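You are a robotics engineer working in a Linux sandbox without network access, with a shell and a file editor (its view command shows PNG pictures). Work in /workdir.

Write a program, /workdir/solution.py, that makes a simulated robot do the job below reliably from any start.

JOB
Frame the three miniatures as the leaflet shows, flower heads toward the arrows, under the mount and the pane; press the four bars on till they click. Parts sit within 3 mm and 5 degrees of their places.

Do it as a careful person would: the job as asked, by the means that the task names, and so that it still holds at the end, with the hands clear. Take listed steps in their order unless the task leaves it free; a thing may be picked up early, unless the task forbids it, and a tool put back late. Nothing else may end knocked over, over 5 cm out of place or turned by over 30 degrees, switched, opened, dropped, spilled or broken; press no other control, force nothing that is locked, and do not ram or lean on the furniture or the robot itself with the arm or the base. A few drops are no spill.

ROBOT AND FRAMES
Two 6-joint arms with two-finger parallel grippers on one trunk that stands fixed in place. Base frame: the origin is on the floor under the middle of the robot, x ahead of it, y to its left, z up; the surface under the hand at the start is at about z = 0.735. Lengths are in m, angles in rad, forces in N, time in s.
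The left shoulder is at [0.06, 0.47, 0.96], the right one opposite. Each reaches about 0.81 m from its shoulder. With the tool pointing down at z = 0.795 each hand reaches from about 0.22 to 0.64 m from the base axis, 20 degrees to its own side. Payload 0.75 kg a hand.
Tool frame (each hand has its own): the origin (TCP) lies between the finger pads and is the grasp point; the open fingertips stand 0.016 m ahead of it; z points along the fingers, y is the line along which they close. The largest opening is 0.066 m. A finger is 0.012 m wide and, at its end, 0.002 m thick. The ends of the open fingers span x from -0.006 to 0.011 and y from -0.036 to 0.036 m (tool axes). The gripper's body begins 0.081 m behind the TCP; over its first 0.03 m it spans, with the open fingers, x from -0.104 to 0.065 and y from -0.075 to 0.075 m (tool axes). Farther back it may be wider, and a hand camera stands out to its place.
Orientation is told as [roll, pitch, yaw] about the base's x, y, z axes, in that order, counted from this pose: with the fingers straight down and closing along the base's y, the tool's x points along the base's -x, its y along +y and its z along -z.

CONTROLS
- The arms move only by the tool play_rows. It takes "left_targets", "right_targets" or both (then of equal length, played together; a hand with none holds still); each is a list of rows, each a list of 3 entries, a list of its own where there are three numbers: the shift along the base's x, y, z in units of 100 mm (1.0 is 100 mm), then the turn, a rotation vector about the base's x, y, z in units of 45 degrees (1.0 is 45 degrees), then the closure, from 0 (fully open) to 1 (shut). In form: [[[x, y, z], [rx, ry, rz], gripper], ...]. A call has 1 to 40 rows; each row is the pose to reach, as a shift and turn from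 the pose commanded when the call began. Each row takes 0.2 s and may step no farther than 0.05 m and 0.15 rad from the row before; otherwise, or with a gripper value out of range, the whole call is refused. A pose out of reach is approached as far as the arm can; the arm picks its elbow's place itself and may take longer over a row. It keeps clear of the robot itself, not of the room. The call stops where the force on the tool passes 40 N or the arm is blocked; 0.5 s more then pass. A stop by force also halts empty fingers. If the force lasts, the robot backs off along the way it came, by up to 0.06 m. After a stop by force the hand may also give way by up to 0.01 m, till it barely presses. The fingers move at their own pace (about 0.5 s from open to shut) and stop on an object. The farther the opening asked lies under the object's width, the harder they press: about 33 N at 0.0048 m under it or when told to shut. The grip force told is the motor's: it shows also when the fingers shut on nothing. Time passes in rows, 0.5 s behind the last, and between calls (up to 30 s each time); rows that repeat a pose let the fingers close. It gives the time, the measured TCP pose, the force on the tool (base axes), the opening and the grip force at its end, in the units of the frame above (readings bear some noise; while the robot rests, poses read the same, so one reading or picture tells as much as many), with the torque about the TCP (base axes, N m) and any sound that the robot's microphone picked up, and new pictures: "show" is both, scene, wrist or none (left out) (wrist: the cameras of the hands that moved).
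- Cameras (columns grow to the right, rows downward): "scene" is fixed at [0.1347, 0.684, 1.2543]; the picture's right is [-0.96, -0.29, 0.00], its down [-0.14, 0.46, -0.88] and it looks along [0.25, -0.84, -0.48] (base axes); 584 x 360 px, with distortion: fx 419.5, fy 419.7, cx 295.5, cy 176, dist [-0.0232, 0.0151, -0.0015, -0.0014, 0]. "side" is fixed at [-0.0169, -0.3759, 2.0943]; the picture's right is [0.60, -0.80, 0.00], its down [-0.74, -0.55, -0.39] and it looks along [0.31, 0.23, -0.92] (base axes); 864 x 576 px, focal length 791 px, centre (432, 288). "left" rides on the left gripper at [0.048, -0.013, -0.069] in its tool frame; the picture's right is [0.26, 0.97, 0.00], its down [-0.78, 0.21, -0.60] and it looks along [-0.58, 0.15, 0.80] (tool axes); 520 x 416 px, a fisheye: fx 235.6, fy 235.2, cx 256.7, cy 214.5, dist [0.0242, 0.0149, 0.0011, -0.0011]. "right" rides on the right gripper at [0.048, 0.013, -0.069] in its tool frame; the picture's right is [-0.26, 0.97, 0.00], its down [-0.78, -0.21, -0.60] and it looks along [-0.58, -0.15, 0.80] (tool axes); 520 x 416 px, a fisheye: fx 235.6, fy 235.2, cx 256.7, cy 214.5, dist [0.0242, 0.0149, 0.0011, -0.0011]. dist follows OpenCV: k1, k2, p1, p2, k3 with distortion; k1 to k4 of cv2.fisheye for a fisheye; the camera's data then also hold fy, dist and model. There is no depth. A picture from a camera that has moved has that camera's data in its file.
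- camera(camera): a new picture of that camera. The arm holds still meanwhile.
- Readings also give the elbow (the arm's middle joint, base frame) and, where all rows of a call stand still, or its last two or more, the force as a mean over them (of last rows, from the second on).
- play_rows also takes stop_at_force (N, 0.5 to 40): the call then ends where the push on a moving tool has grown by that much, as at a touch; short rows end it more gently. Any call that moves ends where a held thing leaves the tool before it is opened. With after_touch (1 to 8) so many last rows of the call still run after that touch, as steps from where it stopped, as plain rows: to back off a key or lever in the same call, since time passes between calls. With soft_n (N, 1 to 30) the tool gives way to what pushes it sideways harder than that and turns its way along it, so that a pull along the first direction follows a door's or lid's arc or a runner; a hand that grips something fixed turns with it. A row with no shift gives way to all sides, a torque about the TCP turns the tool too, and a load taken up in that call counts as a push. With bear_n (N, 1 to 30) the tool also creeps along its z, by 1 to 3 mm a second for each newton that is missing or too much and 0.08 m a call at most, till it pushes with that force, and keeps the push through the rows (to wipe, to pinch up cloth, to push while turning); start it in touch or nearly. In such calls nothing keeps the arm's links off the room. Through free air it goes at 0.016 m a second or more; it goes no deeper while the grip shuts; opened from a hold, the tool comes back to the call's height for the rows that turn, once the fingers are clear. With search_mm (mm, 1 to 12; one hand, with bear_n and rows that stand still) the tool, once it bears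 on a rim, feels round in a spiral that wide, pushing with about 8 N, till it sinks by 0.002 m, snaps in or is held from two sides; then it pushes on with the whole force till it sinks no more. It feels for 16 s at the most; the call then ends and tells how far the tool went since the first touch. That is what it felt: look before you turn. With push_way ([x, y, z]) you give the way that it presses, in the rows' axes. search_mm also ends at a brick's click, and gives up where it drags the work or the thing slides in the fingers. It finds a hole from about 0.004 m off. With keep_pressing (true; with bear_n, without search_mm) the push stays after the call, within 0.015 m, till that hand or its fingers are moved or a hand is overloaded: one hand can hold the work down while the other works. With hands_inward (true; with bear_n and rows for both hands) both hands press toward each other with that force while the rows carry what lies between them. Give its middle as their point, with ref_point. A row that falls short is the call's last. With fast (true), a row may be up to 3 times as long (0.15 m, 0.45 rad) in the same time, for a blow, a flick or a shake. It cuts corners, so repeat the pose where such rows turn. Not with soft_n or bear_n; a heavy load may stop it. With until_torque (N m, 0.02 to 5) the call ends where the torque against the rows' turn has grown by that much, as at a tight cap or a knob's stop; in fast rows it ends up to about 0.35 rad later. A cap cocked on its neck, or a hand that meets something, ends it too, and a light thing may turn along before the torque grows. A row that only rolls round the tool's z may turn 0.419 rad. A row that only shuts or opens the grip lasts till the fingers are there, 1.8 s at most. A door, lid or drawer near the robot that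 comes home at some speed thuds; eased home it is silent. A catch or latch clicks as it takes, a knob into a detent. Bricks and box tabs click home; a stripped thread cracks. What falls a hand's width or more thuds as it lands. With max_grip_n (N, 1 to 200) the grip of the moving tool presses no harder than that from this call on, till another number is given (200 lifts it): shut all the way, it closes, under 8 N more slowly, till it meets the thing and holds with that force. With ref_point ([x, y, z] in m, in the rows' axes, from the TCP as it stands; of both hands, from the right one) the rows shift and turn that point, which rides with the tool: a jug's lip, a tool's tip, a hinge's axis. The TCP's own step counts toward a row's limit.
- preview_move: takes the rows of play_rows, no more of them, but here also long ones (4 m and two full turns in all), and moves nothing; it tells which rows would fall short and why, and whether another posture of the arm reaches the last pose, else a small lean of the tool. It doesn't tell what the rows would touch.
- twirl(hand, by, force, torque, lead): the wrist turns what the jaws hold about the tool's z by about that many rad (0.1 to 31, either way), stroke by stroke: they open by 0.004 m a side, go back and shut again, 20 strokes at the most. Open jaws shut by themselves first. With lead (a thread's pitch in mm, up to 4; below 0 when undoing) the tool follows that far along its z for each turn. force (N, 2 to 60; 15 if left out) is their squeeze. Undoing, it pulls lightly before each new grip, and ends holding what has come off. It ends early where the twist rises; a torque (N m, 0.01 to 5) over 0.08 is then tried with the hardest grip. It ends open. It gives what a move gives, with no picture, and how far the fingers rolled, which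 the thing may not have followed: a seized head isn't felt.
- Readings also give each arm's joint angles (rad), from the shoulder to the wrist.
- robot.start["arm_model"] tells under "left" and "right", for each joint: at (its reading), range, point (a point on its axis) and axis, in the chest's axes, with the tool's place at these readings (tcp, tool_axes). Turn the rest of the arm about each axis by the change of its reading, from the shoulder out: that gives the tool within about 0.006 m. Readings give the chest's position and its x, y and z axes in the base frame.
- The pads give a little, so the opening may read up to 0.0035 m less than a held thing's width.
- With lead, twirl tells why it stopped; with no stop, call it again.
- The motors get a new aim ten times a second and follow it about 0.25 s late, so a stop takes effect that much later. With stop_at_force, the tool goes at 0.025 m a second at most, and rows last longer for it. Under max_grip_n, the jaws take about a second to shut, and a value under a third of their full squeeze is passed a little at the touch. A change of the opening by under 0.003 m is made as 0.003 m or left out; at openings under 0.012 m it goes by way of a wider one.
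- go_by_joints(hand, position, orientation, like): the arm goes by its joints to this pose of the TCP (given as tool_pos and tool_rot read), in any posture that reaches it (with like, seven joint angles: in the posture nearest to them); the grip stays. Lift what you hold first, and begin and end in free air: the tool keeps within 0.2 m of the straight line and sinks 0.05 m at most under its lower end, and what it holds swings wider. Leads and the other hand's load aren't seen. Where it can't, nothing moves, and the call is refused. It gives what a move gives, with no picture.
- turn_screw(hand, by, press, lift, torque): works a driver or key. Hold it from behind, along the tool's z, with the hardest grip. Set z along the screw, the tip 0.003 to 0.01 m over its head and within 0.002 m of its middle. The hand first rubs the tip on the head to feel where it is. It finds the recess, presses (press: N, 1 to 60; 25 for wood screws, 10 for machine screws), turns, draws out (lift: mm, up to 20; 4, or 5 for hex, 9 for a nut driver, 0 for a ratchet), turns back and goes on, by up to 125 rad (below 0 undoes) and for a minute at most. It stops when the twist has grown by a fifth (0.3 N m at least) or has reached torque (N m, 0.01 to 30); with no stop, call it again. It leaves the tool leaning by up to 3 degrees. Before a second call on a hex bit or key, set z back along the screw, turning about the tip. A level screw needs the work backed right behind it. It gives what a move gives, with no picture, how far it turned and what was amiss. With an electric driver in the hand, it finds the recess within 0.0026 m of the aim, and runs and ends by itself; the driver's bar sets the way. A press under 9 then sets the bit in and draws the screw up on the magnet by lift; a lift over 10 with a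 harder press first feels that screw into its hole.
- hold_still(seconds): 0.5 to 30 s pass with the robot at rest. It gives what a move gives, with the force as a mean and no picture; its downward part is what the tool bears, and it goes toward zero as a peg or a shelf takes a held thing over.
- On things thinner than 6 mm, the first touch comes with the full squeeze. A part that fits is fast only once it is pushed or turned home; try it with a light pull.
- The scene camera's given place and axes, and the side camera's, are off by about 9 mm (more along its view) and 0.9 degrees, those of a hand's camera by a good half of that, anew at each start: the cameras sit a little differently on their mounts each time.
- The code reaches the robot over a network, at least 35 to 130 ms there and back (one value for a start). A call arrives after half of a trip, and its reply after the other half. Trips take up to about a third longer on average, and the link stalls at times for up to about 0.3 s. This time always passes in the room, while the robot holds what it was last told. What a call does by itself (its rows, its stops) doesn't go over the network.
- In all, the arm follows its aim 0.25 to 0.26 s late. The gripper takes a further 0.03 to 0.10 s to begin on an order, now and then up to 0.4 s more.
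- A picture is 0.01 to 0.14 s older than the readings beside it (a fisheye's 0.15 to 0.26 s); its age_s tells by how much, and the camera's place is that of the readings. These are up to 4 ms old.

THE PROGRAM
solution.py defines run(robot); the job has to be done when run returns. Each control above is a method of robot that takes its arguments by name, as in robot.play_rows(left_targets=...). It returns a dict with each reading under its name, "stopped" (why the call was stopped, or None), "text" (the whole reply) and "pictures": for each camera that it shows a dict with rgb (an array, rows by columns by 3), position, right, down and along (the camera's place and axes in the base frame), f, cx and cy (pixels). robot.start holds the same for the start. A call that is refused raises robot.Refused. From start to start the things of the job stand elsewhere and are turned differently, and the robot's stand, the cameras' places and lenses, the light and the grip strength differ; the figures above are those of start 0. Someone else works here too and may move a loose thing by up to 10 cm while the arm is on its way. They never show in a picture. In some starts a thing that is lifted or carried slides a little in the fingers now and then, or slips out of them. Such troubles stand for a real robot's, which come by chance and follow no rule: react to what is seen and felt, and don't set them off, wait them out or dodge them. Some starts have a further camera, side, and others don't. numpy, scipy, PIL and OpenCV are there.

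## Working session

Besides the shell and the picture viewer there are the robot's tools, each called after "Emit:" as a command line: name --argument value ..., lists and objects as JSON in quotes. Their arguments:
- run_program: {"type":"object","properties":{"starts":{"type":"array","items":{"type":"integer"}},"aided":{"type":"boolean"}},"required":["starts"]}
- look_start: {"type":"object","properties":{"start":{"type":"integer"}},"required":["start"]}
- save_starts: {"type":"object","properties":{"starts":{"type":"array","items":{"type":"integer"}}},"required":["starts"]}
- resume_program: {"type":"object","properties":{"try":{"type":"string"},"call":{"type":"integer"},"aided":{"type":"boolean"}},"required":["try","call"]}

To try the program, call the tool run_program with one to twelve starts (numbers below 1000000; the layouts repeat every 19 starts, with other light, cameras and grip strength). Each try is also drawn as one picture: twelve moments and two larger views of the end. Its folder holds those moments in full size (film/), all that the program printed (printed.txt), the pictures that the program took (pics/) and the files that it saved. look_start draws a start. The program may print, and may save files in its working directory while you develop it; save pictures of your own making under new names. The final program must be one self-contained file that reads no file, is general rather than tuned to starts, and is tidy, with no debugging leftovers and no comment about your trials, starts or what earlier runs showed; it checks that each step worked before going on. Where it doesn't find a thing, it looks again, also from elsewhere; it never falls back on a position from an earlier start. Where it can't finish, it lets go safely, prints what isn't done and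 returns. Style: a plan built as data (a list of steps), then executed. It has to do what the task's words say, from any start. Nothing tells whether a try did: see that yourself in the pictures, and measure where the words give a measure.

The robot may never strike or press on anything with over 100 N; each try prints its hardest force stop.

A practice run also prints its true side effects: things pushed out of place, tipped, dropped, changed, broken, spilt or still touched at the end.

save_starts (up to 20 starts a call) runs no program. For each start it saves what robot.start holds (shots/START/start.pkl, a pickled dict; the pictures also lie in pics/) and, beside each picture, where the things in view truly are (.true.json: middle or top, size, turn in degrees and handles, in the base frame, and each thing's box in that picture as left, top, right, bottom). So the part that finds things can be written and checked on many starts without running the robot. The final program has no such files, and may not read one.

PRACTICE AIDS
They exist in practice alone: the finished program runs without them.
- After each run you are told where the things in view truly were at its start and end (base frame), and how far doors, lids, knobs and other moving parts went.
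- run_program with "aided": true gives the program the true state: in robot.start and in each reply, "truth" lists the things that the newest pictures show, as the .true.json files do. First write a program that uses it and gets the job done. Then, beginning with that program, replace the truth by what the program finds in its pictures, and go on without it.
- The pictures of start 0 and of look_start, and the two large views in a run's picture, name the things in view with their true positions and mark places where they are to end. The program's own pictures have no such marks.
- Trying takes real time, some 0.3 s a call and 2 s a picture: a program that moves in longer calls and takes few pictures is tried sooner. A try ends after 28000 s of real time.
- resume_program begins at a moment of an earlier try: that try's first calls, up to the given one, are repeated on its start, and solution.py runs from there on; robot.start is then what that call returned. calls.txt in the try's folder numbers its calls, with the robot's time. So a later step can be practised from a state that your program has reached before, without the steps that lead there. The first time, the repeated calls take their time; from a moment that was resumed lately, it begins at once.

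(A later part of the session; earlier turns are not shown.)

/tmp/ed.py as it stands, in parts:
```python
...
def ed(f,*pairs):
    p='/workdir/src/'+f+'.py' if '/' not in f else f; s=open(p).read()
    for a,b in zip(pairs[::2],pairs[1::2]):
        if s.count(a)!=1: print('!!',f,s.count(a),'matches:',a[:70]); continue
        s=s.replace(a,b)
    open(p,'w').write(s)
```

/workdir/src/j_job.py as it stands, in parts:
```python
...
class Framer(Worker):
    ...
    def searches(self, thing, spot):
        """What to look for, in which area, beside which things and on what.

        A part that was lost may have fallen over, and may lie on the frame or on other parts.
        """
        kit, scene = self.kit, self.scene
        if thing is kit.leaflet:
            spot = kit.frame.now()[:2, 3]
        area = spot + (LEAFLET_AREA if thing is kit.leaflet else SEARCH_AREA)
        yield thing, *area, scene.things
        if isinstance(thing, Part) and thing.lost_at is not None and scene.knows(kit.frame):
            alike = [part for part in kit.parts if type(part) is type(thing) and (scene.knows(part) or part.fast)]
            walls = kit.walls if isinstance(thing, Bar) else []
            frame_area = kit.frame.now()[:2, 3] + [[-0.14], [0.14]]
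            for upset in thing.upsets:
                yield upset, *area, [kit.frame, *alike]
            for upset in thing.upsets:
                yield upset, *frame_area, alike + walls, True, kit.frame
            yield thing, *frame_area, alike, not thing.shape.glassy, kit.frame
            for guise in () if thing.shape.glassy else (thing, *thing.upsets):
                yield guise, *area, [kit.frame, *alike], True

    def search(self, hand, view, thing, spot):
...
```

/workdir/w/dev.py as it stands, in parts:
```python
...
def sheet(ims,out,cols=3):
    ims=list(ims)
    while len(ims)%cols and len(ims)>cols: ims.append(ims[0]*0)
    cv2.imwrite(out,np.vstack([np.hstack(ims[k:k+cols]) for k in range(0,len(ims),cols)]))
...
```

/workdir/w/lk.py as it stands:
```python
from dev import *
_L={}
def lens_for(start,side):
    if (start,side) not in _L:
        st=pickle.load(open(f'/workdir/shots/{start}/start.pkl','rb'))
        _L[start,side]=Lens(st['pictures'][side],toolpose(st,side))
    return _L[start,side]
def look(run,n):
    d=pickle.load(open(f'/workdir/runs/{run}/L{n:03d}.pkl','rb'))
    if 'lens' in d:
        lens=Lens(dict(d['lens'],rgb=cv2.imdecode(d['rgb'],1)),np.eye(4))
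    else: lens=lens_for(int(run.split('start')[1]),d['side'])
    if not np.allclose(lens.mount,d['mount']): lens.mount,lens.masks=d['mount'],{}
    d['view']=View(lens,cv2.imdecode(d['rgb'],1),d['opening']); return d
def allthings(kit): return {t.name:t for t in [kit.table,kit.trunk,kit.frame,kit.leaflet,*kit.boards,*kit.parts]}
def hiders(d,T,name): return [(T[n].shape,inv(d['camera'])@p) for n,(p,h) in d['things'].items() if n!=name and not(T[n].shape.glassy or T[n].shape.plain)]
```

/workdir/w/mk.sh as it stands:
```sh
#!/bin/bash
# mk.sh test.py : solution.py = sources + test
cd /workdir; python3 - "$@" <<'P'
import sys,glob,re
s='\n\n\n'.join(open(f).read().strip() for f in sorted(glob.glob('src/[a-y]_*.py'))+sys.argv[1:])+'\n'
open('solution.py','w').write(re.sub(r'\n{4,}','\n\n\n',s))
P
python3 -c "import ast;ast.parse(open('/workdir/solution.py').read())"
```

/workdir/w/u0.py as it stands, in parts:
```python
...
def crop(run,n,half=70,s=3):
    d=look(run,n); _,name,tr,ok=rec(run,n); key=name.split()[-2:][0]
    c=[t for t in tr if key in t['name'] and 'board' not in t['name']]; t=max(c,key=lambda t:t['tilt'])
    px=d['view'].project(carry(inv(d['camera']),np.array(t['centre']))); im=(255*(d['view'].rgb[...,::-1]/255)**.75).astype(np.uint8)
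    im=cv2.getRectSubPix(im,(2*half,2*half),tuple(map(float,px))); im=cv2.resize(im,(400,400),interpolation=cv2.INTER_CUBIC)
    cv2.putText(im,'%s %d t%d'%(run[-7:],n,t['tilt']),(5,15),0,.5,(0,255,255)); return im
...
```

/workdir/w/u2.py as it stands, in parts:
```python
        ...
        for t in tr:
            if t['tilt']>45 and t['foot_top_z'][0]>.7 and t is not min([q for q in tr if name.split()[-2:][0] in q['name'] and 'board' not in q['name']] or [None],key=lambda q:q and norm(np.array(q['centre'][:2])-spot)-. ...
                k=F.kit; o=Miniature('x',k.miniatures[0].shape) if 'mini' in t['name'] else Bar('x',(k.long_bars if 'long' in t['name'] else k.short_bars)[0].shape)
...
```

```bash
cd /workdir; cat src/h_plan.py; cat w/x13.py; cat w/drop.py
```

```text
# ---------------------------------------------------------------- choosing hands, grips and resting places

LEG_COST = 10.0
TOUCH_OPENING = 4 * MM


class Trouble(Exception):
    """Something did not go as meant; the step may be tried again."""


@dataclass
class Leg:
    """One carry of a part: by which hand, in which grip, and to which pose on which thing."""
    hand: Hand
    grip: np.ndarray
    support: Thing
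    place: np.ndarray

    def target(self):
        return self.support.now() @ self.place

    def over(self, part, height):
        """The tool's pose that holds the part so high above its target."""
        return raised(self.target(), height) @ inv(part.pose)

    def slid(self, part):
        """Whether the held part has left this grip."""
        slide = six_of(pose(-FINGERTIPS) @ part.pose @ self.grip @ pose(FINGERTIPS))
        return norm(slide[:3]) > 2.5 * MM or norm(slide[3:]) > 5 * DEG

    def check_grip(self, part):
        if self.slid(part):
            raise Trouble(f"the {part.name} slid in the jaws")


def strain(hand, wrists):
    """A cost for how far the arm has to stretch; endless beyond its reach."""
    reach = norm(wrists - hand.chain.shoulder, axis=-1)
    return np.where(reach > LONGEST_REACH, np.inf, (np.maximum(reach - 0.52, 0) / 0.03) ** 2)


def hindrance(tools, opening, things):
    """A cost for how near the gripper comes to the things; endless where it would run into them."""
    fingers, body = (carry_all(tools, points) for points in gripper_points(opening))
    by_fingers, by_body = distances(fingers + 2 * MM * Z_AXIS, things).min(-1), distances(body, things).min(-1)
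    cost = np.interp(by_fingers / MM, (-2, 0, 0.8, 2, 3), (120, 14, 4, 1, 0))
    cost += (np.maximum(20 * MM - by_body, 0) / (6 * MM)) ** 2
    return np.where((by_fingers < -2 * MM) | (by_body < 8 * MM), np.inf, cost)


def mistrust(hand, tools):
    """A cost for poses like those where this hand was in trouble."""
    cost = np.zeros(len(tools))
    for tool in hand.shunned:
        near = norm(tools[:, :2, 3] - tool[:2, 3], axis=1) < 0.03
        cost += 6 * near * np.exp(-(norm(tools[:, :3, :3] - tool[:3, :3], axis=(1, 2)) / 0.25) ** 2)
    return cost


def free_places(scene, kit, part, margin=6 * MM, uneven=0):
    """The places on a board, or on the table between the things, that have room for a part."""
    others, cell = scene.besides(part, kit.table, kit.trunk), 5 * MM
    grid = lattice(np.arange(0.1, 0.8, cell), np.arange(-0.7, 0.7, cell), [TABLE])[:, :, 0]
    level = np.where(distances(grid + 3 * MM * Z_AXIS, others) < 2 * MM, 6 * MM, 0)
    level[(distances(grid + 14 * MM * Z_AXIS, others) < 7 * MM) | (scene.inside(grid) < cell)] = np.nan
    places = np.array([flat(x, y, TABLE, yaw) for x, y, yaw in itertools.product(
        np.arange(0.26, 0.6, 0.02), np.arange(-0.5, 0.51, 0.02), np.arange(8) * np.pi / 4)])
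    footprint = lattice(*(np.linspace(-half, half, int(half / cell) + 2) for half in part.shape.size[:2] + margin), [0])
    cells = np.rint((carry_all(places, footprint.reshape(-1, 3)) - grid[0, 0]) / cell).astype(int)
    heights = level[cells[..., 0], cells[..., 1]]
    return [(kit.table, inv(kit.table.now()) @ raised(place, height.max()))
            for place, height in zip(places, heights) if np.ptp(height) <= uneven]


def resting_places(scene, kit, part):
    """Where a part can be put down and taken anew: on the free stands and, but for a sheet, on level places."""
    others = [other for other in kit.parts if other in scene.besides(part)]
    stands = [(board, stand) for board in kit.boards if board in scene.things and len(board.shape.boxes) > 1
              for stand in part.stands if distances(carry(board.now() @ stand, part.shape.points), others).min() > 4 * MM]
    return stands if isinstance(part, Sheet) else stands + free_places(scene, kit, part)


def cheapest_chain(cost, awkward, final):
    """The cheapest chain of up to three legs from place 0 to a final place, given a cost for each place and hold.

    Gives its cost and its legs as (from, hold, to).
    """
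    to_go, choices = np.where(final, 0, np.inf), []
    for _ in range(3):
        onward = cost + to_go[:, None]
        totals = cost + onward.min(0) + awkward + LEG_COST
        choices.append((totals.argmin(1), onward.argmin(0)))
        to_go = np.where(final, 0, totals.min(1))
    place, chain = 0, []
    for holds, ends in reversed(choices):
        if not final[place]:
            chain.append((place, holds[place], ends[holds[place]]))
            place = chain[-1][2]
    return to_go[0], chain


def effort(hands, tools, opening, things):
    """For each hand, a cost for taking each of the tool's poses."""
    return hindrance(tools, opening, things) + [strain(hand, hand.chain.wrist(tools)) + mistrust(hand, tools) for hand in hands]


def route(scene, part, goals, rests=()):
    """The cost and the first leg of the easiest way to one of the goals, by way of resting places if need be."""
    places, hands, others = [(part, np.eye(4)), *goals, *rests], scene.hands, scene.besides(part)
    poses = np.array([support.now() @ place for support, place in places])
    final = np.isin(np.arange(len(places)), 1 + np.arange(len(goals)))
    grips, awkward = leaning_grips(part.holds())
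    held = part.holder in hands
    if held:
        grips, awkward = np.vstack([grips, [inv(part.pose)]]), np.r_[awkward, 3]
    cost = np.stack([strain(hand, carry_all(poses, hand.chain.wrist(grips))) for hand in hands], 1)
    if held:
        cost[0], rolls = np.inf, np.zeros(cost.shape[1:])
        cost[0, hands.index(part.holder), -1] = -3
    else:
        rolled = np.array([effort(hands, poses[0] @ part.rolled(grips, roll), part.opening, others) + (roll / (4 * DEG)) ** 2
                           for roll in part.rolls])
        cost[0], rolls = rolled.min(0), np.take(part.rolls, rolled.argmin(0))
    weighed, tried = {0}, {(0, side, len(grips) - 1) for side in (0, 1) if held}

    def grip_at(place, side, grip):
        return part.rolled(grips[grip], rolls[side, grip] * (place == 0))

    while True:
        total, chain = cheapest_chain(cost.reshape(len(places), -1), np.tile(awkward, len(hands)), final)
        if np.isinf(total):
            return total, None
        stops = [(place, *divmod(hold, len(grips))) for start, hold, end in chain for place in (start, end)]
        unweighed = {stop[0] for stop in stops} - weighed
        if unweighed:
            for place in unweighed:
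                cost[place] = effort(hands, poses[place] @ grips, part.opening, others)
            weighed |= unweighed
        elif tried.issuperset(stops):
            return total, Leg(hands[stops[0][1]], grip_at(*stops[0]), *places[stops[1][0]])
        else:
            for stop in set(stops) - tried:
                if not hands[stop[1]].can_take(poses[stop[0]] @ grip_at(*stop), part.opening):
                    cost[stop] = np.inf
            tried.update(stops)


def tipped(upset, grip):
    """The lowest pose over a level place from which a part in this grip falls over, and how far it drops from there."""
    fingers, body = gripper_points(upset.opening)
    options = []
    for vector in upset.tips:
        tip = pose(axes=turn(vector)) @ pose(-upset.shape.hull.mean(0))
        lowest = carry(tip, upset.shape.hull)[:, 2].min()
        lift = max(MM - lowest, 3 * MM - carry(tip @ grip, fingers)[:, 2].min(), 13 * MM - carry(tip @ grip, body)[:, 2].min())
        options.append((raised(tip, lift), lift + lowest))
    return min(options, key=lambda option: option[1])


def tipping_pose(scene, kit, upset):
    """Where the hand that holds a part best lets it fall over: low, with room, and where it can be taken up again."""
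    hand, grip, lifts = upset.holder, inv(upset.pose), np.array([0, 10, 20, 30]) * MM
    tool, tools, costs = tipped(upset, grip)[0] @ grip, [], []
    for margin, uneven, cost in ((30 * MM, 0, 0), (16 * MM, 0, 3), (16 * MM, 7 * MM, 6), (6 * MM, 7 * MM, 12)):
        for support, place in free_places(scene, kit, upset, margin, uneven):
            at = support.now() @ place
            far = min(strain(each, at[:3, 3] + 0.2 * Z_AXIS).clip(0, 8) for each in scene.hands)
            near_edge = (max(0.12 - scene.inside(at[:3, 3]), 0) / 0.02) ** 2
            tools += [raised(at @ tool, lift) for lift in lifts]
            costs += [cost + far + near_edge + (lift / (8 * MM)) ** 2 for lift in lifts]
    tools = np.reshape(tools, (-1, 4, 4))
    for _, column in itertools.islice(by_ease([hand], [tools, raised(tools, 0.05)], upset.opening, scene.besides(upset), costs), 200):
        if flight(hand, raised(tools[column], 0.01)):
            return tools[column]
    raise Trouble(f"there is no place to turn the {upset.name} over")


def touching(point, axes):
    """The tool's pose with the lowest edge of its shut fingertips at a point."""
    return pose(point - axes @ (FINGERTIPS + X_AXIS * np.clip(-40 * MM * axes[2, 0], -5 * MM, 5 * MM)), axes)


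def by_ease(hands, tools, opening, things, awkward):
    """The hands that can take all poses of a column of the tool's poses, each with that column, the easiest first."""
    cost = np.max([effort(hands, row, opening, things) for row in tools], 0) + awkward
    for side, hand in enumerate(hands):
        away = tools[0] - hand.now()
        cost[side] += 0.3 * norm(away[:, :3, :3], axis=(1, 2)) + 3 * norm(away[:, :3, 3], axis=1)
    for side, column in zip(*np.unravel_index(np.argsort(cost, None), cost.shape)):
        if cost[side, column] < np.inf and all(hands[side].can_take(row[column], opening) for row in tools):
            yield hands[side], column


def easiest(*choice):
    for hand, column in by_ease(*choice):
        return hand, column
    raise Trouble("no hand gets there")


def toucher(scene, points):
    """The hand, and the tool's axes, that suit best to push down on some points with the shut fingertips."""
    turns = np.array(list(itertools.product(np.arange(12) * 30 * DEG, LEANS[LEANS >= 0])))
    axes = np.array([leaning_down(*angles) for angles in turns])
    tools = np.array([[raised(touching(point, each), 5 * MM) for each in axes] for point in points])
    hand, column = easiest(scene.hands, tools, TOUCH_OPENING, scene.things, (turns[:, 1] / (12 * DEG)) ** 2)
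    return hand, axes[column]
def run(robot):
    robot=Spy(robot); F=Framer(robot); kit=F.kit; seen={}; recs=[]
    for step in make_plan(F)[:4]:
        if 'read' not in step.name: step.attempt()
    cam=robot.camera
    def camera(**k):
        rep=cam(**k); seen['t']=rep['truth']; return rep
    robot.camera=camera
    _s=F.search
    def search(hand,view,thing,spot):
        r=_s(hand,view,thing,spot); recs.append((DBG['n'],thing.name,seen['t'],bool(r))); pickle.dump(recs,open('recs.pkl','wb')); return r
    F.search=search; TABLE_SPOTS[:]=[]
    for part in (kit.miniatures[0],kit.short_bars[0],kit.long_bars[0],kit.miniatures[1],kit.short_bars[1],kit.long_bars[1]):
        u=copy.copy(part.upsets[0]); u.__class__=Upset; u.shape,u.slot,u.name=part.shape,None,'fake '+part.name; u.confirmed=lambda *a:True
        F.scene.put(u,part.now(),part.lying(3,2)); F.scene.forget(part); s=part.name+':'
        for n in range(5):
            try: F.turn_over(u)
            except Trouble as e:
                s+=' [%s]'%e
                if F.scene.knows(u): continue
                part.lost_at=u.now()
            spot=part.lost_at[:2,3]
            try: F.find([part])
            except Trouble as e: s+=' MISSED'
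            key=part.name.split()[-2:][0]; c=[t for t in seen['t'] if key in t['name'] and 'board' not in t['name']]
            tr=min(c,key=lambda t:norm(np.array(t['centre'][:2])-spot)) if c else None
            if tr: s+=' tilt %d moved %.0f L%d'%(tr['tilt'],1e3*norm(np.array(tr['centre'][:2])-spot),DBG['n'])
            if not F.fallen(): s+=' upright' if F.scene.knows(part) else ''; break
            u=F.fallen()[0]; s+=' w%.0f ->'%(u.width*1e3)
        print(s)
        for h in F.hands:
            if h.load(): F.let_go(h)
        for u in F.fallen(): F.scene.forget(u); F.scene.put(Thing('x',u.shape,np.eye(4)),u.now(),spread(1,1))
    F.withdraw()
DROP=dict(arm=False,rng=np.random.default_rng(5),want=lambda part:False,n=0)
_fly=Worker.fly
def fly(self,hand,goal):
    part=hand.load(); DROP['arm']=bool(part and DROP['want'](part)); DROP['w']=part and part.width
    try: _fly(self,hand,goal)
    finally: DROP['arm']=False
Worker.fly=fly
_get=Spy.__getattr__
def getattr_(s,n):
    f=_get(s,n)
    if n!='play_rows': return f
    def g(**k):
        (key,rows),=k.items()
        if not DROP['arm'] or len(rows)<6: return f(**k)
        DROP['arm']=False; DROP['n']+=1; at=min(int(DROP['rng'].choice([3,4,5,6,8,12])),len(rows)-3)
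        rows=[[r[0],r[1],r[2] if i<at else 1-(DROP['w']+.004)/FULL_OPENING] for i,r in enumerate(rows[:at+3])]
        rep=f(**{key:rows}); rep['stopped']='the held thing left the tool'; print('   DROP row %d'%at); return rep
    return g
Spy.__getattr__=getattr_
```

```bash
cd /workdir/w; export OMP_NUM_THREADS=1 OPENBLAS_NUM_THREADS=1; cat ed.py; cat u0.py; python3 - <<'E'
from ed import ed
ed('j_job','''            for upset in thing.upsets:
                yield upset, *area, [kit.frame, *alike]
            for upset in thing.upsets:
                yield upset, *frame_area, alike + walls, True, kit.frame
            yield thing, *frame_area, alike, not thing.shape.glassy, kit.frame
            for guise in () if thing.shape.glassy else (thing, *thing.upsets):
                yield guise, *area, [kit.frame, *alike], True
''','''            for upset in thing.upsets:
                yield upset, *area, [kit.frame, *alike]
            yield thing, *frame_area, alike, not thing.shape.glassy, kit.frame
            for upset in thing.upsets[:1]:
                yield upset, *frame_area, alike + walls, True, kit.frame
            for guise in () if thing.shape.glassy else (thing, *thing.upsets[:1]):
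                yield guise, *area, [kit.frame, *alike], True
''')
E
sed -i "s/t is not min(\[q for q in tr if name.split()\[-2:\]\[0\] in q\['name'\] and 'board' not in q\['name'\]\] or \[None\],key=lambda q:q and/t is not min([q for q in tr if name.split()[-2:][0] in q['name'] and 'board' not in q['name']] or [None],key=lambda q:q and/" u2.py
python3 - <<'E'
s=open('/workdir/w/u2.py').read()
s=s.replace("        if g:\n","        if g and not c: s+=' FOUND but no truth %s'%type(g).__name__\n        elif g:\n")
open('/workdir/w/u2.py','w').write(s)
E
(python3 u2.py 023_start1 023_start7 023_start15 > /tmp/a.txt 2>&1 &  python3 u2.py 024_start1 024_start7 024_start15 > /tmp/b.txt 2>&1; wait); cat /tmp/a.txt /tmp/b.txt | cut -c1-130
```

```text
import sys
def ed(f,*pairs):
    p='/workdir/src/'+f+'.py' if '/' not in f else f; s=open(p).read()
    for a,b in zip(pairs[::2],pairs[1::2]):
        if s.count(a)!=1: print('!!',f,s.count(a),'matches:',a[:70]); continue
        s=s.replace(a,b)
    open(p,'w').write(s)
from lk import *
def rec(run,n):
    return next(r for r in pickle.load(open(f'/workdir/runs/{run}/recs.pkl','rb')) if r[0]==n)
def crop(run,n,half=70,s=3):
    d=look(run,n); _,name,tr,ok=rec(run,n); key=name.split()[-2:][0]
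    c=[t for t in tr if key in t['name'] and 'board' not in t['name']]; t=max(c,key=lambda t:t['tilt'])
    px=d['view'].project(carry(inv(d['camera']),np.array(t['centre']))); im=(255*(d['view'].rgb[...,::-1]/255)**.75).astype(np.uint8)
    im=cv2.getRectSubPix(im,(2*half,2*half),tuple(map(float,px))); im=cv2.resize(im,(400,400),interpolation=cv2.INTER_CUBIC)
    cv2.putText(im,'%s %d t%d'%(run[-7:],n,t['tilt']),(5,15),0,.5,(0,255,255)); return im
if __name__=='__main__':
    sheet([crop('023_start1',20,110),crop('023_start1',30,110),crop('023_start1',78,50),crop('023_start1',88,50),crop('023_start7',31,110),crop('023_start7',50,110),crop('023_start7',125,50),crop('023_start7',135,50),crop('023_start15',21,110),crop('023_start1',79,50),crop('023_start1',32,110),crop('023_start15',22,110)],'a.png',4)
_start1 20 first long b was False: - [(90, 0.76), (0, 0.741)] 8s
_start1 21 first long b was False: - [(90, 0.76), (0, 0.741)] 11s
_start1 22 first long b was False: FallenBar w20 off [-4. 21. -7.] yaw -96/79 tilt 11/90 7s
_start1 30 second long  was False: - [(90, 0.76), (90, 0.741)] 9s
_start1 31 second long  was False: - [(90, 0.76), (90, 0.741)] 9s
_start1 32 second long  was False: - [(90, 0.76), (90, 0.741)] 10s
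_start1 40 first short  was False: Bar w20 off [ 1. -1.  5.] yaw -53/-141 tilt 8/12 5s
_start1 41 first short  was True: Bar w20 off [ 1. -2.  1.] yaw -52/-141 tilt 2/12 1s
_start1 50 first short  was True: Bar w20 off [ 1. -2.  1.] yaw -173/-83 tilt 1/8 1s
_start1 58 first short  was False: - [(0, 0.741), (0, 0.0)] 6s
_start1 59 first short  was False: - [(0, 0.741), (0, 0.0)] 6s
_start1 60 first short  was False: FallenBar w13 off [ 73. 166.   1.] yaw -59/72 tilt 1/0 3s
_start1 68 second short was False: Bar w20 off [ 1. -2. -0.] yaw -170/100 tilt 2/0 1s
_start1 69 second short was False: Bar w20 off [ 1. -3.  0.] yaw -170/100 tilt 4/0 1s
_start1 70 second short was True: Bar w20 off [ 0. -2.  1.] yaw -170/100 tilt 2/0 1s
_start1 78 second short was False: FallenBar w13 off [ 1. -3.  2.] yaw 43/134 tilt 2/90 3s
_start1 79 second short was False: FallenBar w13 off [-4.  2.  3.] yaw -136/134 tilt 1/90 3s
_start1 80 second short was False: FallenBar w13 off [ 1. -2.  3.] yaw 42/134 tilt 2/90 3s
_start1 88 pink miniatu was False: Miniature w42 off [ 4. -3. -3.] yaw -86/-85 tilt 9/17 3s
_start1 89 pink miniatu was False: Miniature w42 off [ 4. -3. -1.] yaw -85/-85 tilt 15/17 3s
_start1 90 pink miniatu was False: Miniature w42 off [ 4. -3. -0.] yaw -85/-85 tilt 16/17 3s
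_start7 21 first long b was False: FallenBar w13 off [-4. 16. -6.] yaw -92/-98 tilt 20/6 5s
_start7 22 first long b was True: Bar w20 off [10. -4. -7.] yaw -93/-98 tilt 2/6 2s
_start7 31 first long b was False: FallenBar w20 off [1. 4. 1.] yaw -81/-85 tilt 3/156 7s
_start7 32 first long b was False: - [(2, 0.735), (156, 0.754)] 11s
_start7 33 first long b was False: - [(2, 0.735), (156, 0.754)] 10s
_start7 41 second long  was False: - [(2, 0.735), (156, 0.754)] 11s
_start7 42 second long  was True: Bar w20 off [6. 6. 1.] yaw -171/-171 tilt 4/2 2s
_start7 50 second long  was False: FallenBar w13 off [ 7.  7. -1.] yaw 130/131 tilt 4/88 4s
_start7 51 second long  was False: FallenBar w13 off [6. 6. 1.] yaw 130/131 tilt 3/88 5s
_start7 52 second long  was False: FallenBar w13 off [ 32. -23.  -1.] yaw 131/131 tilt 4/88 5s
_start7 60 first short  was True: Bar w20 off [2. 4. 4.] yaw -128/142 tilt 5/0 1s
_start7 68 first short  was True: Bar w20 off [2. 4. 5.] yaw -140/130 tilt 6/0 1s
_start7 76 first short  was True: Bar w20 off [1. 4. 5.] yaw -116/154 tilt 3/0 1s
_start7 84 first short  was True: Bar w20 off [2. 4. 4.] yaw -109/161 tilt 4/0 1s
_start7 92 second short was True: Bar w20 off [ 5.  4. -0.] yaw -87/-178 tilt 3/0 1s
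_start7 100 second short was True: Bar w20 off [ 5.  4. -0.] yaw -90/179 tilt 3/0 1s
_start7 108 second short was True: Bar w20 off [ 6.  4. -1.] yaw -78/-169 tilt 3/0 1s
_start7 116 second short was True: Bar w20 off [ 4.  4. -0.] yaw -60/-151 tilt 3/0 1s
_start7 125 pink miniatu was False: BlankMiniature w42 off [ 0.  6. -0.] yaw -107/73 tilt 0/180 1s
_start7 126 pink miniatu was False: BlankMiniature w42 off [ 0.  5. -0.] yaw -107/73 tilt 0/180 1s
_start7 127 pink miniatu was False: BlankMiniature w42 off [ 0.  6. -1.] yaw -107/73 tilt 0/180 1s
_start7 135 purple minia was False: Miniature w42 off [-1.  5. -1.] yaw -85/-86 tilt 1/1 3s
_start7 136 purple minia was False: Miniature w42 off [-1.  5. -1.] yaw -86/-86 tilt 1/1 3s
_start7 137 purple minia was False: Miniature w42 off [-1.  5. -1.] yaw -86/-86 tilt 1/1 3s
_start7 145 mount was True: Sheet w60 off [-1.  6.  1.] yaw -85/-85 tilt 0/0 1s
_start7 153 mount was True: Sheet w60 off [-1.  4.  2.] yaw -77/-78 tilt 2/3 2s
_start7 161 pane was True: Sheet w60 off [-1.  6.  0.] yaw -84/-85 tilt 2/0 2s
_start7 169 pane was True: Sheet w60 off [-2.  6. -1.] yaw -84/-85 tilt 1/0 3s
start15 21 first long b was False: FallenBar w20 off [-1. -3.  2.] yaw -62/-61 tilt 7/178 3s
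start15 22 first long b was False: FallenBar w20 off [-1. -7. 16.] yaw -59/-61 tilt 11/178 8s
start15 23 first long b was False: FallenBar w20 off [-1. -2.  2.] yaw 118/-61 tilt 4/178 4s
start15 31 second long  was True: Bar w20 off [-2. -3.  1.] yaw -137/-136 tilt 1/0 2s
start15 39 second long  was True: Bar w20 off [-2. -3.  1.] yaw -133/-133 tilt 0/0 2s
_start1 18 pink miniatu was True: FOUND but no truth BlankMiniature 1s
_start1 26 pink miniatu was True: Miniature w42 off [ 5. -4.  1.] yaw -0/0 tilt 1/0 1s
_start1 34 first short  was True: FallenBar w20 off [ 0. -4.  2.] yaw -93/-4 tilt 2/180 2s
_start1 42 first short  was True: Bar w20 off [-1. -4.  4.] yaw -54/-144 tilt 1/0 1s
_start1 50 first long b was True: Bar w20 off [ 1. -4.  2.] yaw -93/-92 tilt 1/0 2s
_start1 58 purple minia was False: BlankMiniature w42 off [ 6. -5. -1.] yaw -90/-90 tilt 1/180 1s
_start1 59 purple minia was False: BlankMiniature w42 off [ 4. -4.  2.] yaw -91/-90 tilt 1/180 1s
_start1 60 purple minia was False: - [(180, 0.735)] 3s
_start1 68 second short was True: FallenBar w20 off [ 1. -3.  1.] yaw -90/1 tilt 4/180 2s
_start1 76 second short was True: Bar w20 off [ 1. -3. -1.] yaw -92/-2 tilt 2/0 1s
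_start1 84 second long  was True: Bar w20 off [ 5. -2.  2.] yaw -2/-1 tilt 2/0 2s
_start7 20 pink miniatu was True: BlankMiniature w42 off [ 6.  6. -1.] yaw -91/179 tilt 0/180 1s
_start7 28 pink miniatu was True: Miniature w42 off [ 6.  6. -0.] yaw -180/180 tilt 0/0 1s
_start7 36 first short  was True: FallenBar w20 off [ 7.  5. -1.] yaw -91/-1 tilt 3/180 2s
_start7 44 first short  was False: - [(8, 0.735), (90, 0.741)] 5s
_start7 45 first short  was False: FallenBar w13 off [ 22.   5. -19.] yaw 178/176 tilt 6/90 2s
_start7 46 first short  was False: - [(8, 0.735), (90, 0.741)] 5s
_start7 54 first long b was True: FallenBar w13 off [10.  6. -3.] yaw 178/177 tilt 0/90 5s
_start7 62 first long b was True: Bar w20 off [5. 8. 2.] yaw -135/44 tilt 1/0 2s
_start7 70 purple minia was True: BlankMiniature w42 off [ 3.  6. -0.] yaw -94/-95 tilt 1/180 2s
_start7 78 purple minia was True: Miniature w42 off [0. 8. 1.] yaw 96/95 tilt 14/14 2s
_start7 86 second short was True: FallenBar w20 off [6. 6. 0.] yaw -136/134 tilt 1/180 2s
_start7 100 second long  was True: FallenBar w13 off [6. 7. 1.] yaw -143/-143 tilt 1/90 5s
_start7 106 second long  was True: FallenBar w13 off [4. 6. 1.] yaw -142/-143 tilt 1/90 5s
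_start7 112 second long  was True: FallenBar w13 off [5. 6. 1.] yaw -143/-143 tilt 1/90 5s
start15 20 pink miniatu was True: BlankMiniature w42 off [ 5. -6.  0.] yaw -90/-179 tilt 0/180 1s
start15 28 pink miniatu was True: Miniature w42 off [ 4. -5.  3.] yaw -1/0 tilt 0/0 1s
start15 31 first short  was True: Bar w20 off [-0. -2.  4.] yaw -75/-164 tilt 4/0 1s
start15 46 purple minia was True: BlankMiniature w42 off [ 5. -6.  0.] yaw -90/-89 tilt 0/180 1s
start15 54 purple minia was True: Miniature w42 off [ 3. -6.  3.] yaw -91/-90 tilt 0/0 1s
start15 62 second short was True: FallenBar w20 off [-2. -4.  1.] yaw -93/-1 tilt 3/180 2s
start15 70 second short was False: - [(0, 0.735), (90, 0.741)] 5s
start15 71 second short was False: - [(0, 0.735), (90, 0.741)] 5s
start15 72 second short was False: - [(0, 0.735), (90, 0.741)] 6s
```

```bash
cd /workdir/w; export OMP_NUM_THREADS=1 OPENBLAS_NUM_THREADS=1; cp /tmp/a.txt /tmp/a0.txt; cp /tmp/b.txt /tmp/b0.txt; python3 - <<'E'
from ed import ed
ed('f_things','''        return kind(f"fallen {part.name}", shape, part.rest, part.slack, original=part, tips=tips, grasps=grasps, **more)''',
'''        slack = np.minimum(part.slack, (7, 3, 3))
        return kind(f"fallen {part.name}", shape, part.rest, slack, original=part, tips=tips, grasps=grasps, **more)''')
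E
(python3 u2.py 023_start1 023_start7 023_start15 > /tmp/a.txt 2>&1 &  python3 u2.py 024_start1 024_start7 024_start15 > /tmp/b.txt 2>&1; wait); for f in a b; do diff <(sed 's/ [0-9]*s$//' /tmp/${f}0.txt) <(sed 's/ [0-9]*s$//' /tmp/$f.txt) | grep '^>' | cut -c1-130; done
```

```text
> _start1 22 first long b was False: FallenBar w20 off [-5. 20. -5.] yaw -95/79 tilt 11/90
> _start1 60 first short  was False: FallenBar w13 off [ 73. 166.   1.] yaw -59/72 tilt 0/0
> _start1 78 second short was False: FallenBar w13 off [ 1. -3.  2.] yaw 43/134 tilt 1/90
> _start1 79 second short was False: FallenBar w13 off [-3.  2.  2.] yaw -137/134 tilt 0/90
> _start1 80 second short was False: FallenBar w13 off [ 1. -2.  2.] yaw 43/134 tilt 1/90
> _start7 21 first long b was False: FallenBar w13 off [-9. -8. -5.] yaw -92/-98 tilt 0/6
> _start7 50 second long  was False: FallenBar w13 off [6. 6. 0.] yaw 131/131 tilt 3/88
> _start7 51 second long  was False: FallenBar w13 off [6. 6. 1.] yaw 131/131 tilt 2/88
> _start7 52 second long  was False: FallenBar w13 off [ 20. -11.   1.] yaw 131/131 tilt 3/88
> start15 21 first long b was False: FallenBar w13 off [-10.  -8.   1.] yaw -62/-61 tilt 1/178
> start15 22 first long b was False: FallenBar w20 off [-1. -8. 17.] yaw -59/-61 tilt 11/178
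> start15 23 first long b was False: FallenBar w20 off [-1. -2.  3.] yaw 118/-61 tilt 3/178
> _start1 34 first short  was True: FallenBar w20 off [ 0. -4.  1.] yaw -94/-4 tilt 1/180
> _start1 68 second short was True: FallenBar w20 off [ 1. -3.  1.] yaw -90/1 tilt 2/180
> _start7 36 first short  was True: FallenBar w20 off [ 7.  6. -0.] yaw -91/-1 tilt 1/180
> _start7 45 first short  was False: FallenBar w13 off [ 22.   6. -18.] yaw 179/176 tilt 2/90
> _start7 54 first long b was True: FallenBar w13 off [10.  5. -3.] yaw 178/177 tilt 0/90
> _start7 86 second short was True: FallenBar w20 off [6. 6. 0.] yaw -136/134 tilt 0/180
> _start7 100 second long  was True: FallenBar w13 off [6. 6. 1.] yaw -143/-143 tilt 1/90
> start15 62 second short was True: FallenBar w20 off [-2. -4.  2.] yaw -92/-1 tilt 1/180
```

```bash
cd /workdir/w; export OMP_NUM_THREADS=1 OPENBLAS_NUM_THREADS=1; python3 - <<'E'
from ed import ed
ed('f_things','''        slack = np.minimum(part.slack, (7, 3, 3))
        return kind(f"fallen {part.name}", shape, part.rest, slack, original=part, tips=tips, grasps=grasps, **more)''','''        return kind(f"fallen {part.name}", shape, part.rest, part.slack, original=part, tips=tips, grasps=grasps, **more)''')
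E
python3 - <<'E'
from u0 import *
sheet([crop('023_start7',21,120),crop('023_start7',22,120),crop('023_start1',22,120)],'a.png',3)
E
```

```text
(no output)
```

View /workdir/w/a.png

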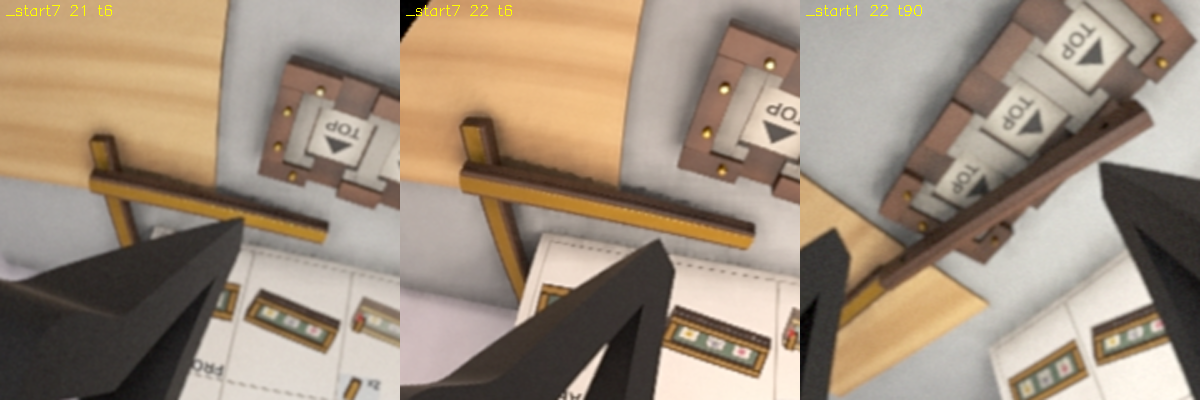

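```bash
cd /workdir; cp -r src w/old6; w/mk.sh w/dbg.py; cat w/dbg.py
```

```text
import pickle,time,re,traceback
np.set_printoptions(suppress=True,precision=1,linewidth=220)
import builtins
_log=open('log.txt','w')
def print(*a,**k):
    k.pop('file',None); builtins.print(*a,file=_log,flush=True,**k)
    if len(a)==1 and isinstance(a[0],str) and re.match('[a-zA-Z]',a[0]): builtins.print(a[0][-900:])
def draw(v,items,s=2,gamma=.7):
    im=cv2.resize((255*(v.rgb[...,::-1].clip(0,255)/255)**gamma).astype(np.uint8),None,fx=s,fy=s,interpolation=cv2.INTER_CUBIC)
    for sh,at,hid in items:
        idx,px,n,c,w=v.edges(sh,at,hid)
        if not len(idx): continue
        o,st=v.steps(px,n,c,2,1.0); ok=((np.abs(o)<.7)&(st>0)).any(1)
        for p,k in zip(px,ok): cv2.circle(im,tuple(np.rint(((p+.5)*s-.5)*16).astype(int)),14,(0,255,0) if k else (0,0,255),-1,cv2.LINE_AA,4)
    return im
DBG=dict(n=0,fits=[],leg=None,part=None,phase='',t=0,calls=0,truth={},nudges=0)
nm=lambda t:''.join(w[:(1 if w in('first','second','one','other') else 5)] for w in t.name.split()[:2] if w!='miniature')
_match=Scene.match
def match(self,hand,view,thing,extra=0,start=None):
    fit,acc=_match(self,hand,view,thing,extra,start); rec=[thing,fit,self.hiders(hand,thing),False,six_of(inv(self.sight(hand,thing)[0])@fit.pose),np.ndim(extra)>0]
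    DBG['fits'].append(rec)
    def accept(): rec[3]=True; acc()
    return fit,accept
Scene.match=match
_look=Worker.look
def look(self,hand,*a):
    DBG['fits']=[]; view,fits=_look(self,hand,*a); DBG['n']+=1; n=DBG['n']
    recs=[r for r in DBG['fits'] if (fits[r[0]] is r[1] if r[0] in fits else not r[5])]
    s=' '.join('%s%s%s:%d/%.2f%s%s'%(nm(t),'' if ok else '=' if t in fits else '!','W'*wide,f.found,f.share,'x%.2f'%f.crosswise if f.crosswise<.8 and(t in a or t.holder is hand) else '','' if max(norm(e[:3])*1e3,norm(e[3:])/DEG)<1 else '(%.1fmm,%.1fd)'%(norm(e[:3])*1e3,norm(e[3:])/DEG)) for t,f,h,ok,e,wide in recs if t in a or t is DBG['part'] or t is self.kit.frame and f.found>6 or f.found>20 and (not ok or max(norm(e[:3])*1e3,norm(e[3:])/DEG)>2))
    print(' L%d t=%.0f c%d n%d %s'%(n,DBG['t'],DBG['calls'],DBG['nudges'],s),end=''); DBG['nudges']=0
    p,leg=DBG['part'],DBG['leg']
    if DBG['phase'] in('pick','lay','release'):
        if p.holder is hand: e=six_of(inv(leg.grip)@inv(p.pose)); print('\n     held',e[:3]*1e3,e[3:]/DEG,end='')
        elif DBG['phase']=='pick': e=gap(p.now()@leg.grip,hand.now()); print('\n     tool',e[:3]*1e3,e[3:]/DEG,end='')
        if DBG['phase']!='pick': e=six_of(inv(leg.target())@p.now()); print('  part',e[:3]*1e3,e[3:]/DEG,'F',np.array(hand.arm.reply[hand.side+'_contact_force']),end='')
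        print(' w %.1f'%(hand.arm.opening*1e3),end='')
    print()
    cv2.imwrite('L%03d.jpg'%n,draw(view,[(t.sought,f.pose,h) for t,f,h,ok,e,wide in recs]))
    pickle.dump(dict(lens=DBG['W'].hands[0].robot.start['pictures'][hand.side]|dict(rgb=None),seated={p.name:p.pose for p in self.kit.parts if p.fast},side=hand.side,camera=hand.camera(),tool=hand.now(),opening=hand.arm.opening,mount=hand.lens.mount,call=DBG['calls'],things={t.name:(t.now(),t.holder and getattr(t.holder,'name','hand')) for t in self.scene.things},rgb=cv2.imencode('.png',view.rgb.astype(np.uint8))[1]),open('L%03d.pkl'%n,'wb'))
    return view,fits
Worker.look=look
def wrap(name):
    f=getattr(Worker,name)
    def g(self,part,leg):
        DBG.update(part=part,leg=leg,phase=name)
        if name!='release': print('==',name,part.name,leg.hand.side,'grip',leg.grip[:3,3]*1e3,'lean %.0f roll %.0f'%(np.arcsin(leg.grip[2,0])/DEG,np.arcsin(leg.grip[2,1])/DEG),'on',leg.support.name,'from',part.now()[:3,3]*1e3,'to',leg.target()[:3,3]*1e3)
        try: return f(self,leg.hand,part,leg.grip) if name=='pick' else f(self,part,leg)
        finally: DBG['phase']=''
    setattr(Worker,name,g)
for _n in('pick','lay','release'): wrap(_n)
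_pick=Worker.pick
Worker.pick=lambda self,hand,part,grip:_pick(self,part,Leg(hand,grip,self.kit.table,inv(self.kit.table.now())@part.now()))
_touch=Worker.touch
def touch(self,hand,axes,thing,point):
    print('== touch',thing.name,point*1e3,hand.side,'lean %.0f'%(np.arccos(-axes[2,2])/DEG)); DBG['phase']='touch'; z=_touch(self,hand,axes,thing,point)
    print('   tips',carry(inv(thing.now())@hand.now(),FINGERTIPS)*1e3,'z %.2f'%(z*1e3),'F',hand.arm.reply[hand.side+'_contact_force']); DBG.update(phase='push',p0=hand.now(),hand=hand); return z
Worker.touch=touch
_lower=Worker.lower
def lower(self,*a): ok=_lower(self,*a); print('   ->lower',ok); return ok
Worker.lower=lower
_rub=Worker.rub
def rub(self,*a): print('   RUB',end=''); _rub(self,*a)
Worker.rub=rub
_lift=Worker.lift_off
def lift_off(self,hand): DBG['phase']=''; print(); _lift(self,hand)
Worker.lift_off=lift_off
_nudge=Worker.nudge
def nudge(self,hand,goal,*a,**k):
    DBG['nudges']+=1; _nudge(self,hand,goal,*a,**k)
    if DBG['phase']=='pick' and isinstance(DBG['part'],Sheet):
        R=DBG['part'].now()[:3,:3].T; print('   ~ %.1f %.1f %.1f'%tuple(R@(carry(hand.now(),FINGERTIPS)-carry(goal,FINGERTIPS))*1e3),end='')
Worker.nudge=nudge
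_disc=Scene.discover
def discover(self,hand,view,thing,*a,**k):
    ok=_disc(self,hand,view,thing,*a,**k)
    if ok: print('   found',thing.name,thing.now()[:3,3]*1e3,'%.0f'%(yaw_of(thing.now())/DEG),'tilt %.0f'%(np.arccos(thing.now()[2,2])/DEG))
    return ok
Scene.discover=discover
_hues=Leaflet.hues
def hues(self,view,at): h=_hues(self,view,at); print('   hues',(h*100).round(0).tolist()); return h
Leaflet.hues=hues
class Spy:
    def __init__(s,r): s.r=r; s.start=r.start; s.Refused=r.Refused
    def __getattr__(s,n):
        def f(**k):
            rep=getattr(s.r,n)(**k); DBG['calls']+=1; DBG['t']=rep.get('t',DBG['t'])
            for l in rep['text'].split('\n'):
                if re.search('heard|stopped|short by',l): print('   >> c%d'%DBG['calls'],l[:200])
            for t in rep.get('truth',()) if n=='camera' else ():
                key=t['name']; c=np.array(t['centre']); old=DBG['truth'].setdefault(key,[])
                if all(norm(c-o)>.006 for o in old):
                    held=DBG['part'] is not None and isinstance(DBG['part'].holder,Hand) and DBG['part'].name.split()[-2:][0] in key and DBG['part'] in DBG['W'].scene.things
                    if len(old)>=1+('bar' in key and 'board' not in key) and not held: print('   TRUTH',key,c*1e3,t['yaw'],t['tilt'])
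                    if not held: old.append(c)
            return rep
        return f
_take=Arm.take
def take(self,reply):
    _take(self,reply)
    if DBG['phase']=='push' and DBG['hand'].arm is self: print('  ',gap(DBG['p0'],DBG['hand'].now())[:3]*1e3,'%.0fN'%reply[self.side+'_contact_force'][2],end='')
Arm.take=take
_init=Worker.__init__
def init(self,robot): _init(self,robot); DBG['W']=self
Worker.__init__=init
_run=run
def run(robot):
    t0=time.time()
    try: _run(Spy(robot))
    except Exception: print(traceback.format_exc())
    print('robot time %.0f real %.0f cpu %.0f looks %d'%(DBG['t'],time.time()-t0,time.process_time(),DBG['n']))
_follow=Arm.follow
MOVES=[]
def follow(self,path,free=True):
    b,tr=self.angles,self.learnt.copy(); ok=_follow(self,path,free)
    MOVES.append(dict(side=self.side,call=DBG['calls'],n=len(path),free=free,before=b,prev=([b]+list(path))[-2],goal=path[-1],got=self.angles,cmd=self.chain.inverse(self.aim,self.angles),trail=tr,lead=self.trail(self.angles,np.zeros(6))[0],reach=norm(self.chain.wrist(self.read)-self.chain.shoulder),err=gap(self.chain.forward(path[-1])[0],self.read),ok=ok))
    if len(MOVES)%5==0 or DBG['phase']=='pick': pickle.dump(MOVES,open('moves.pkl','wb'))
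    return ok
Arm.follow=follow
```

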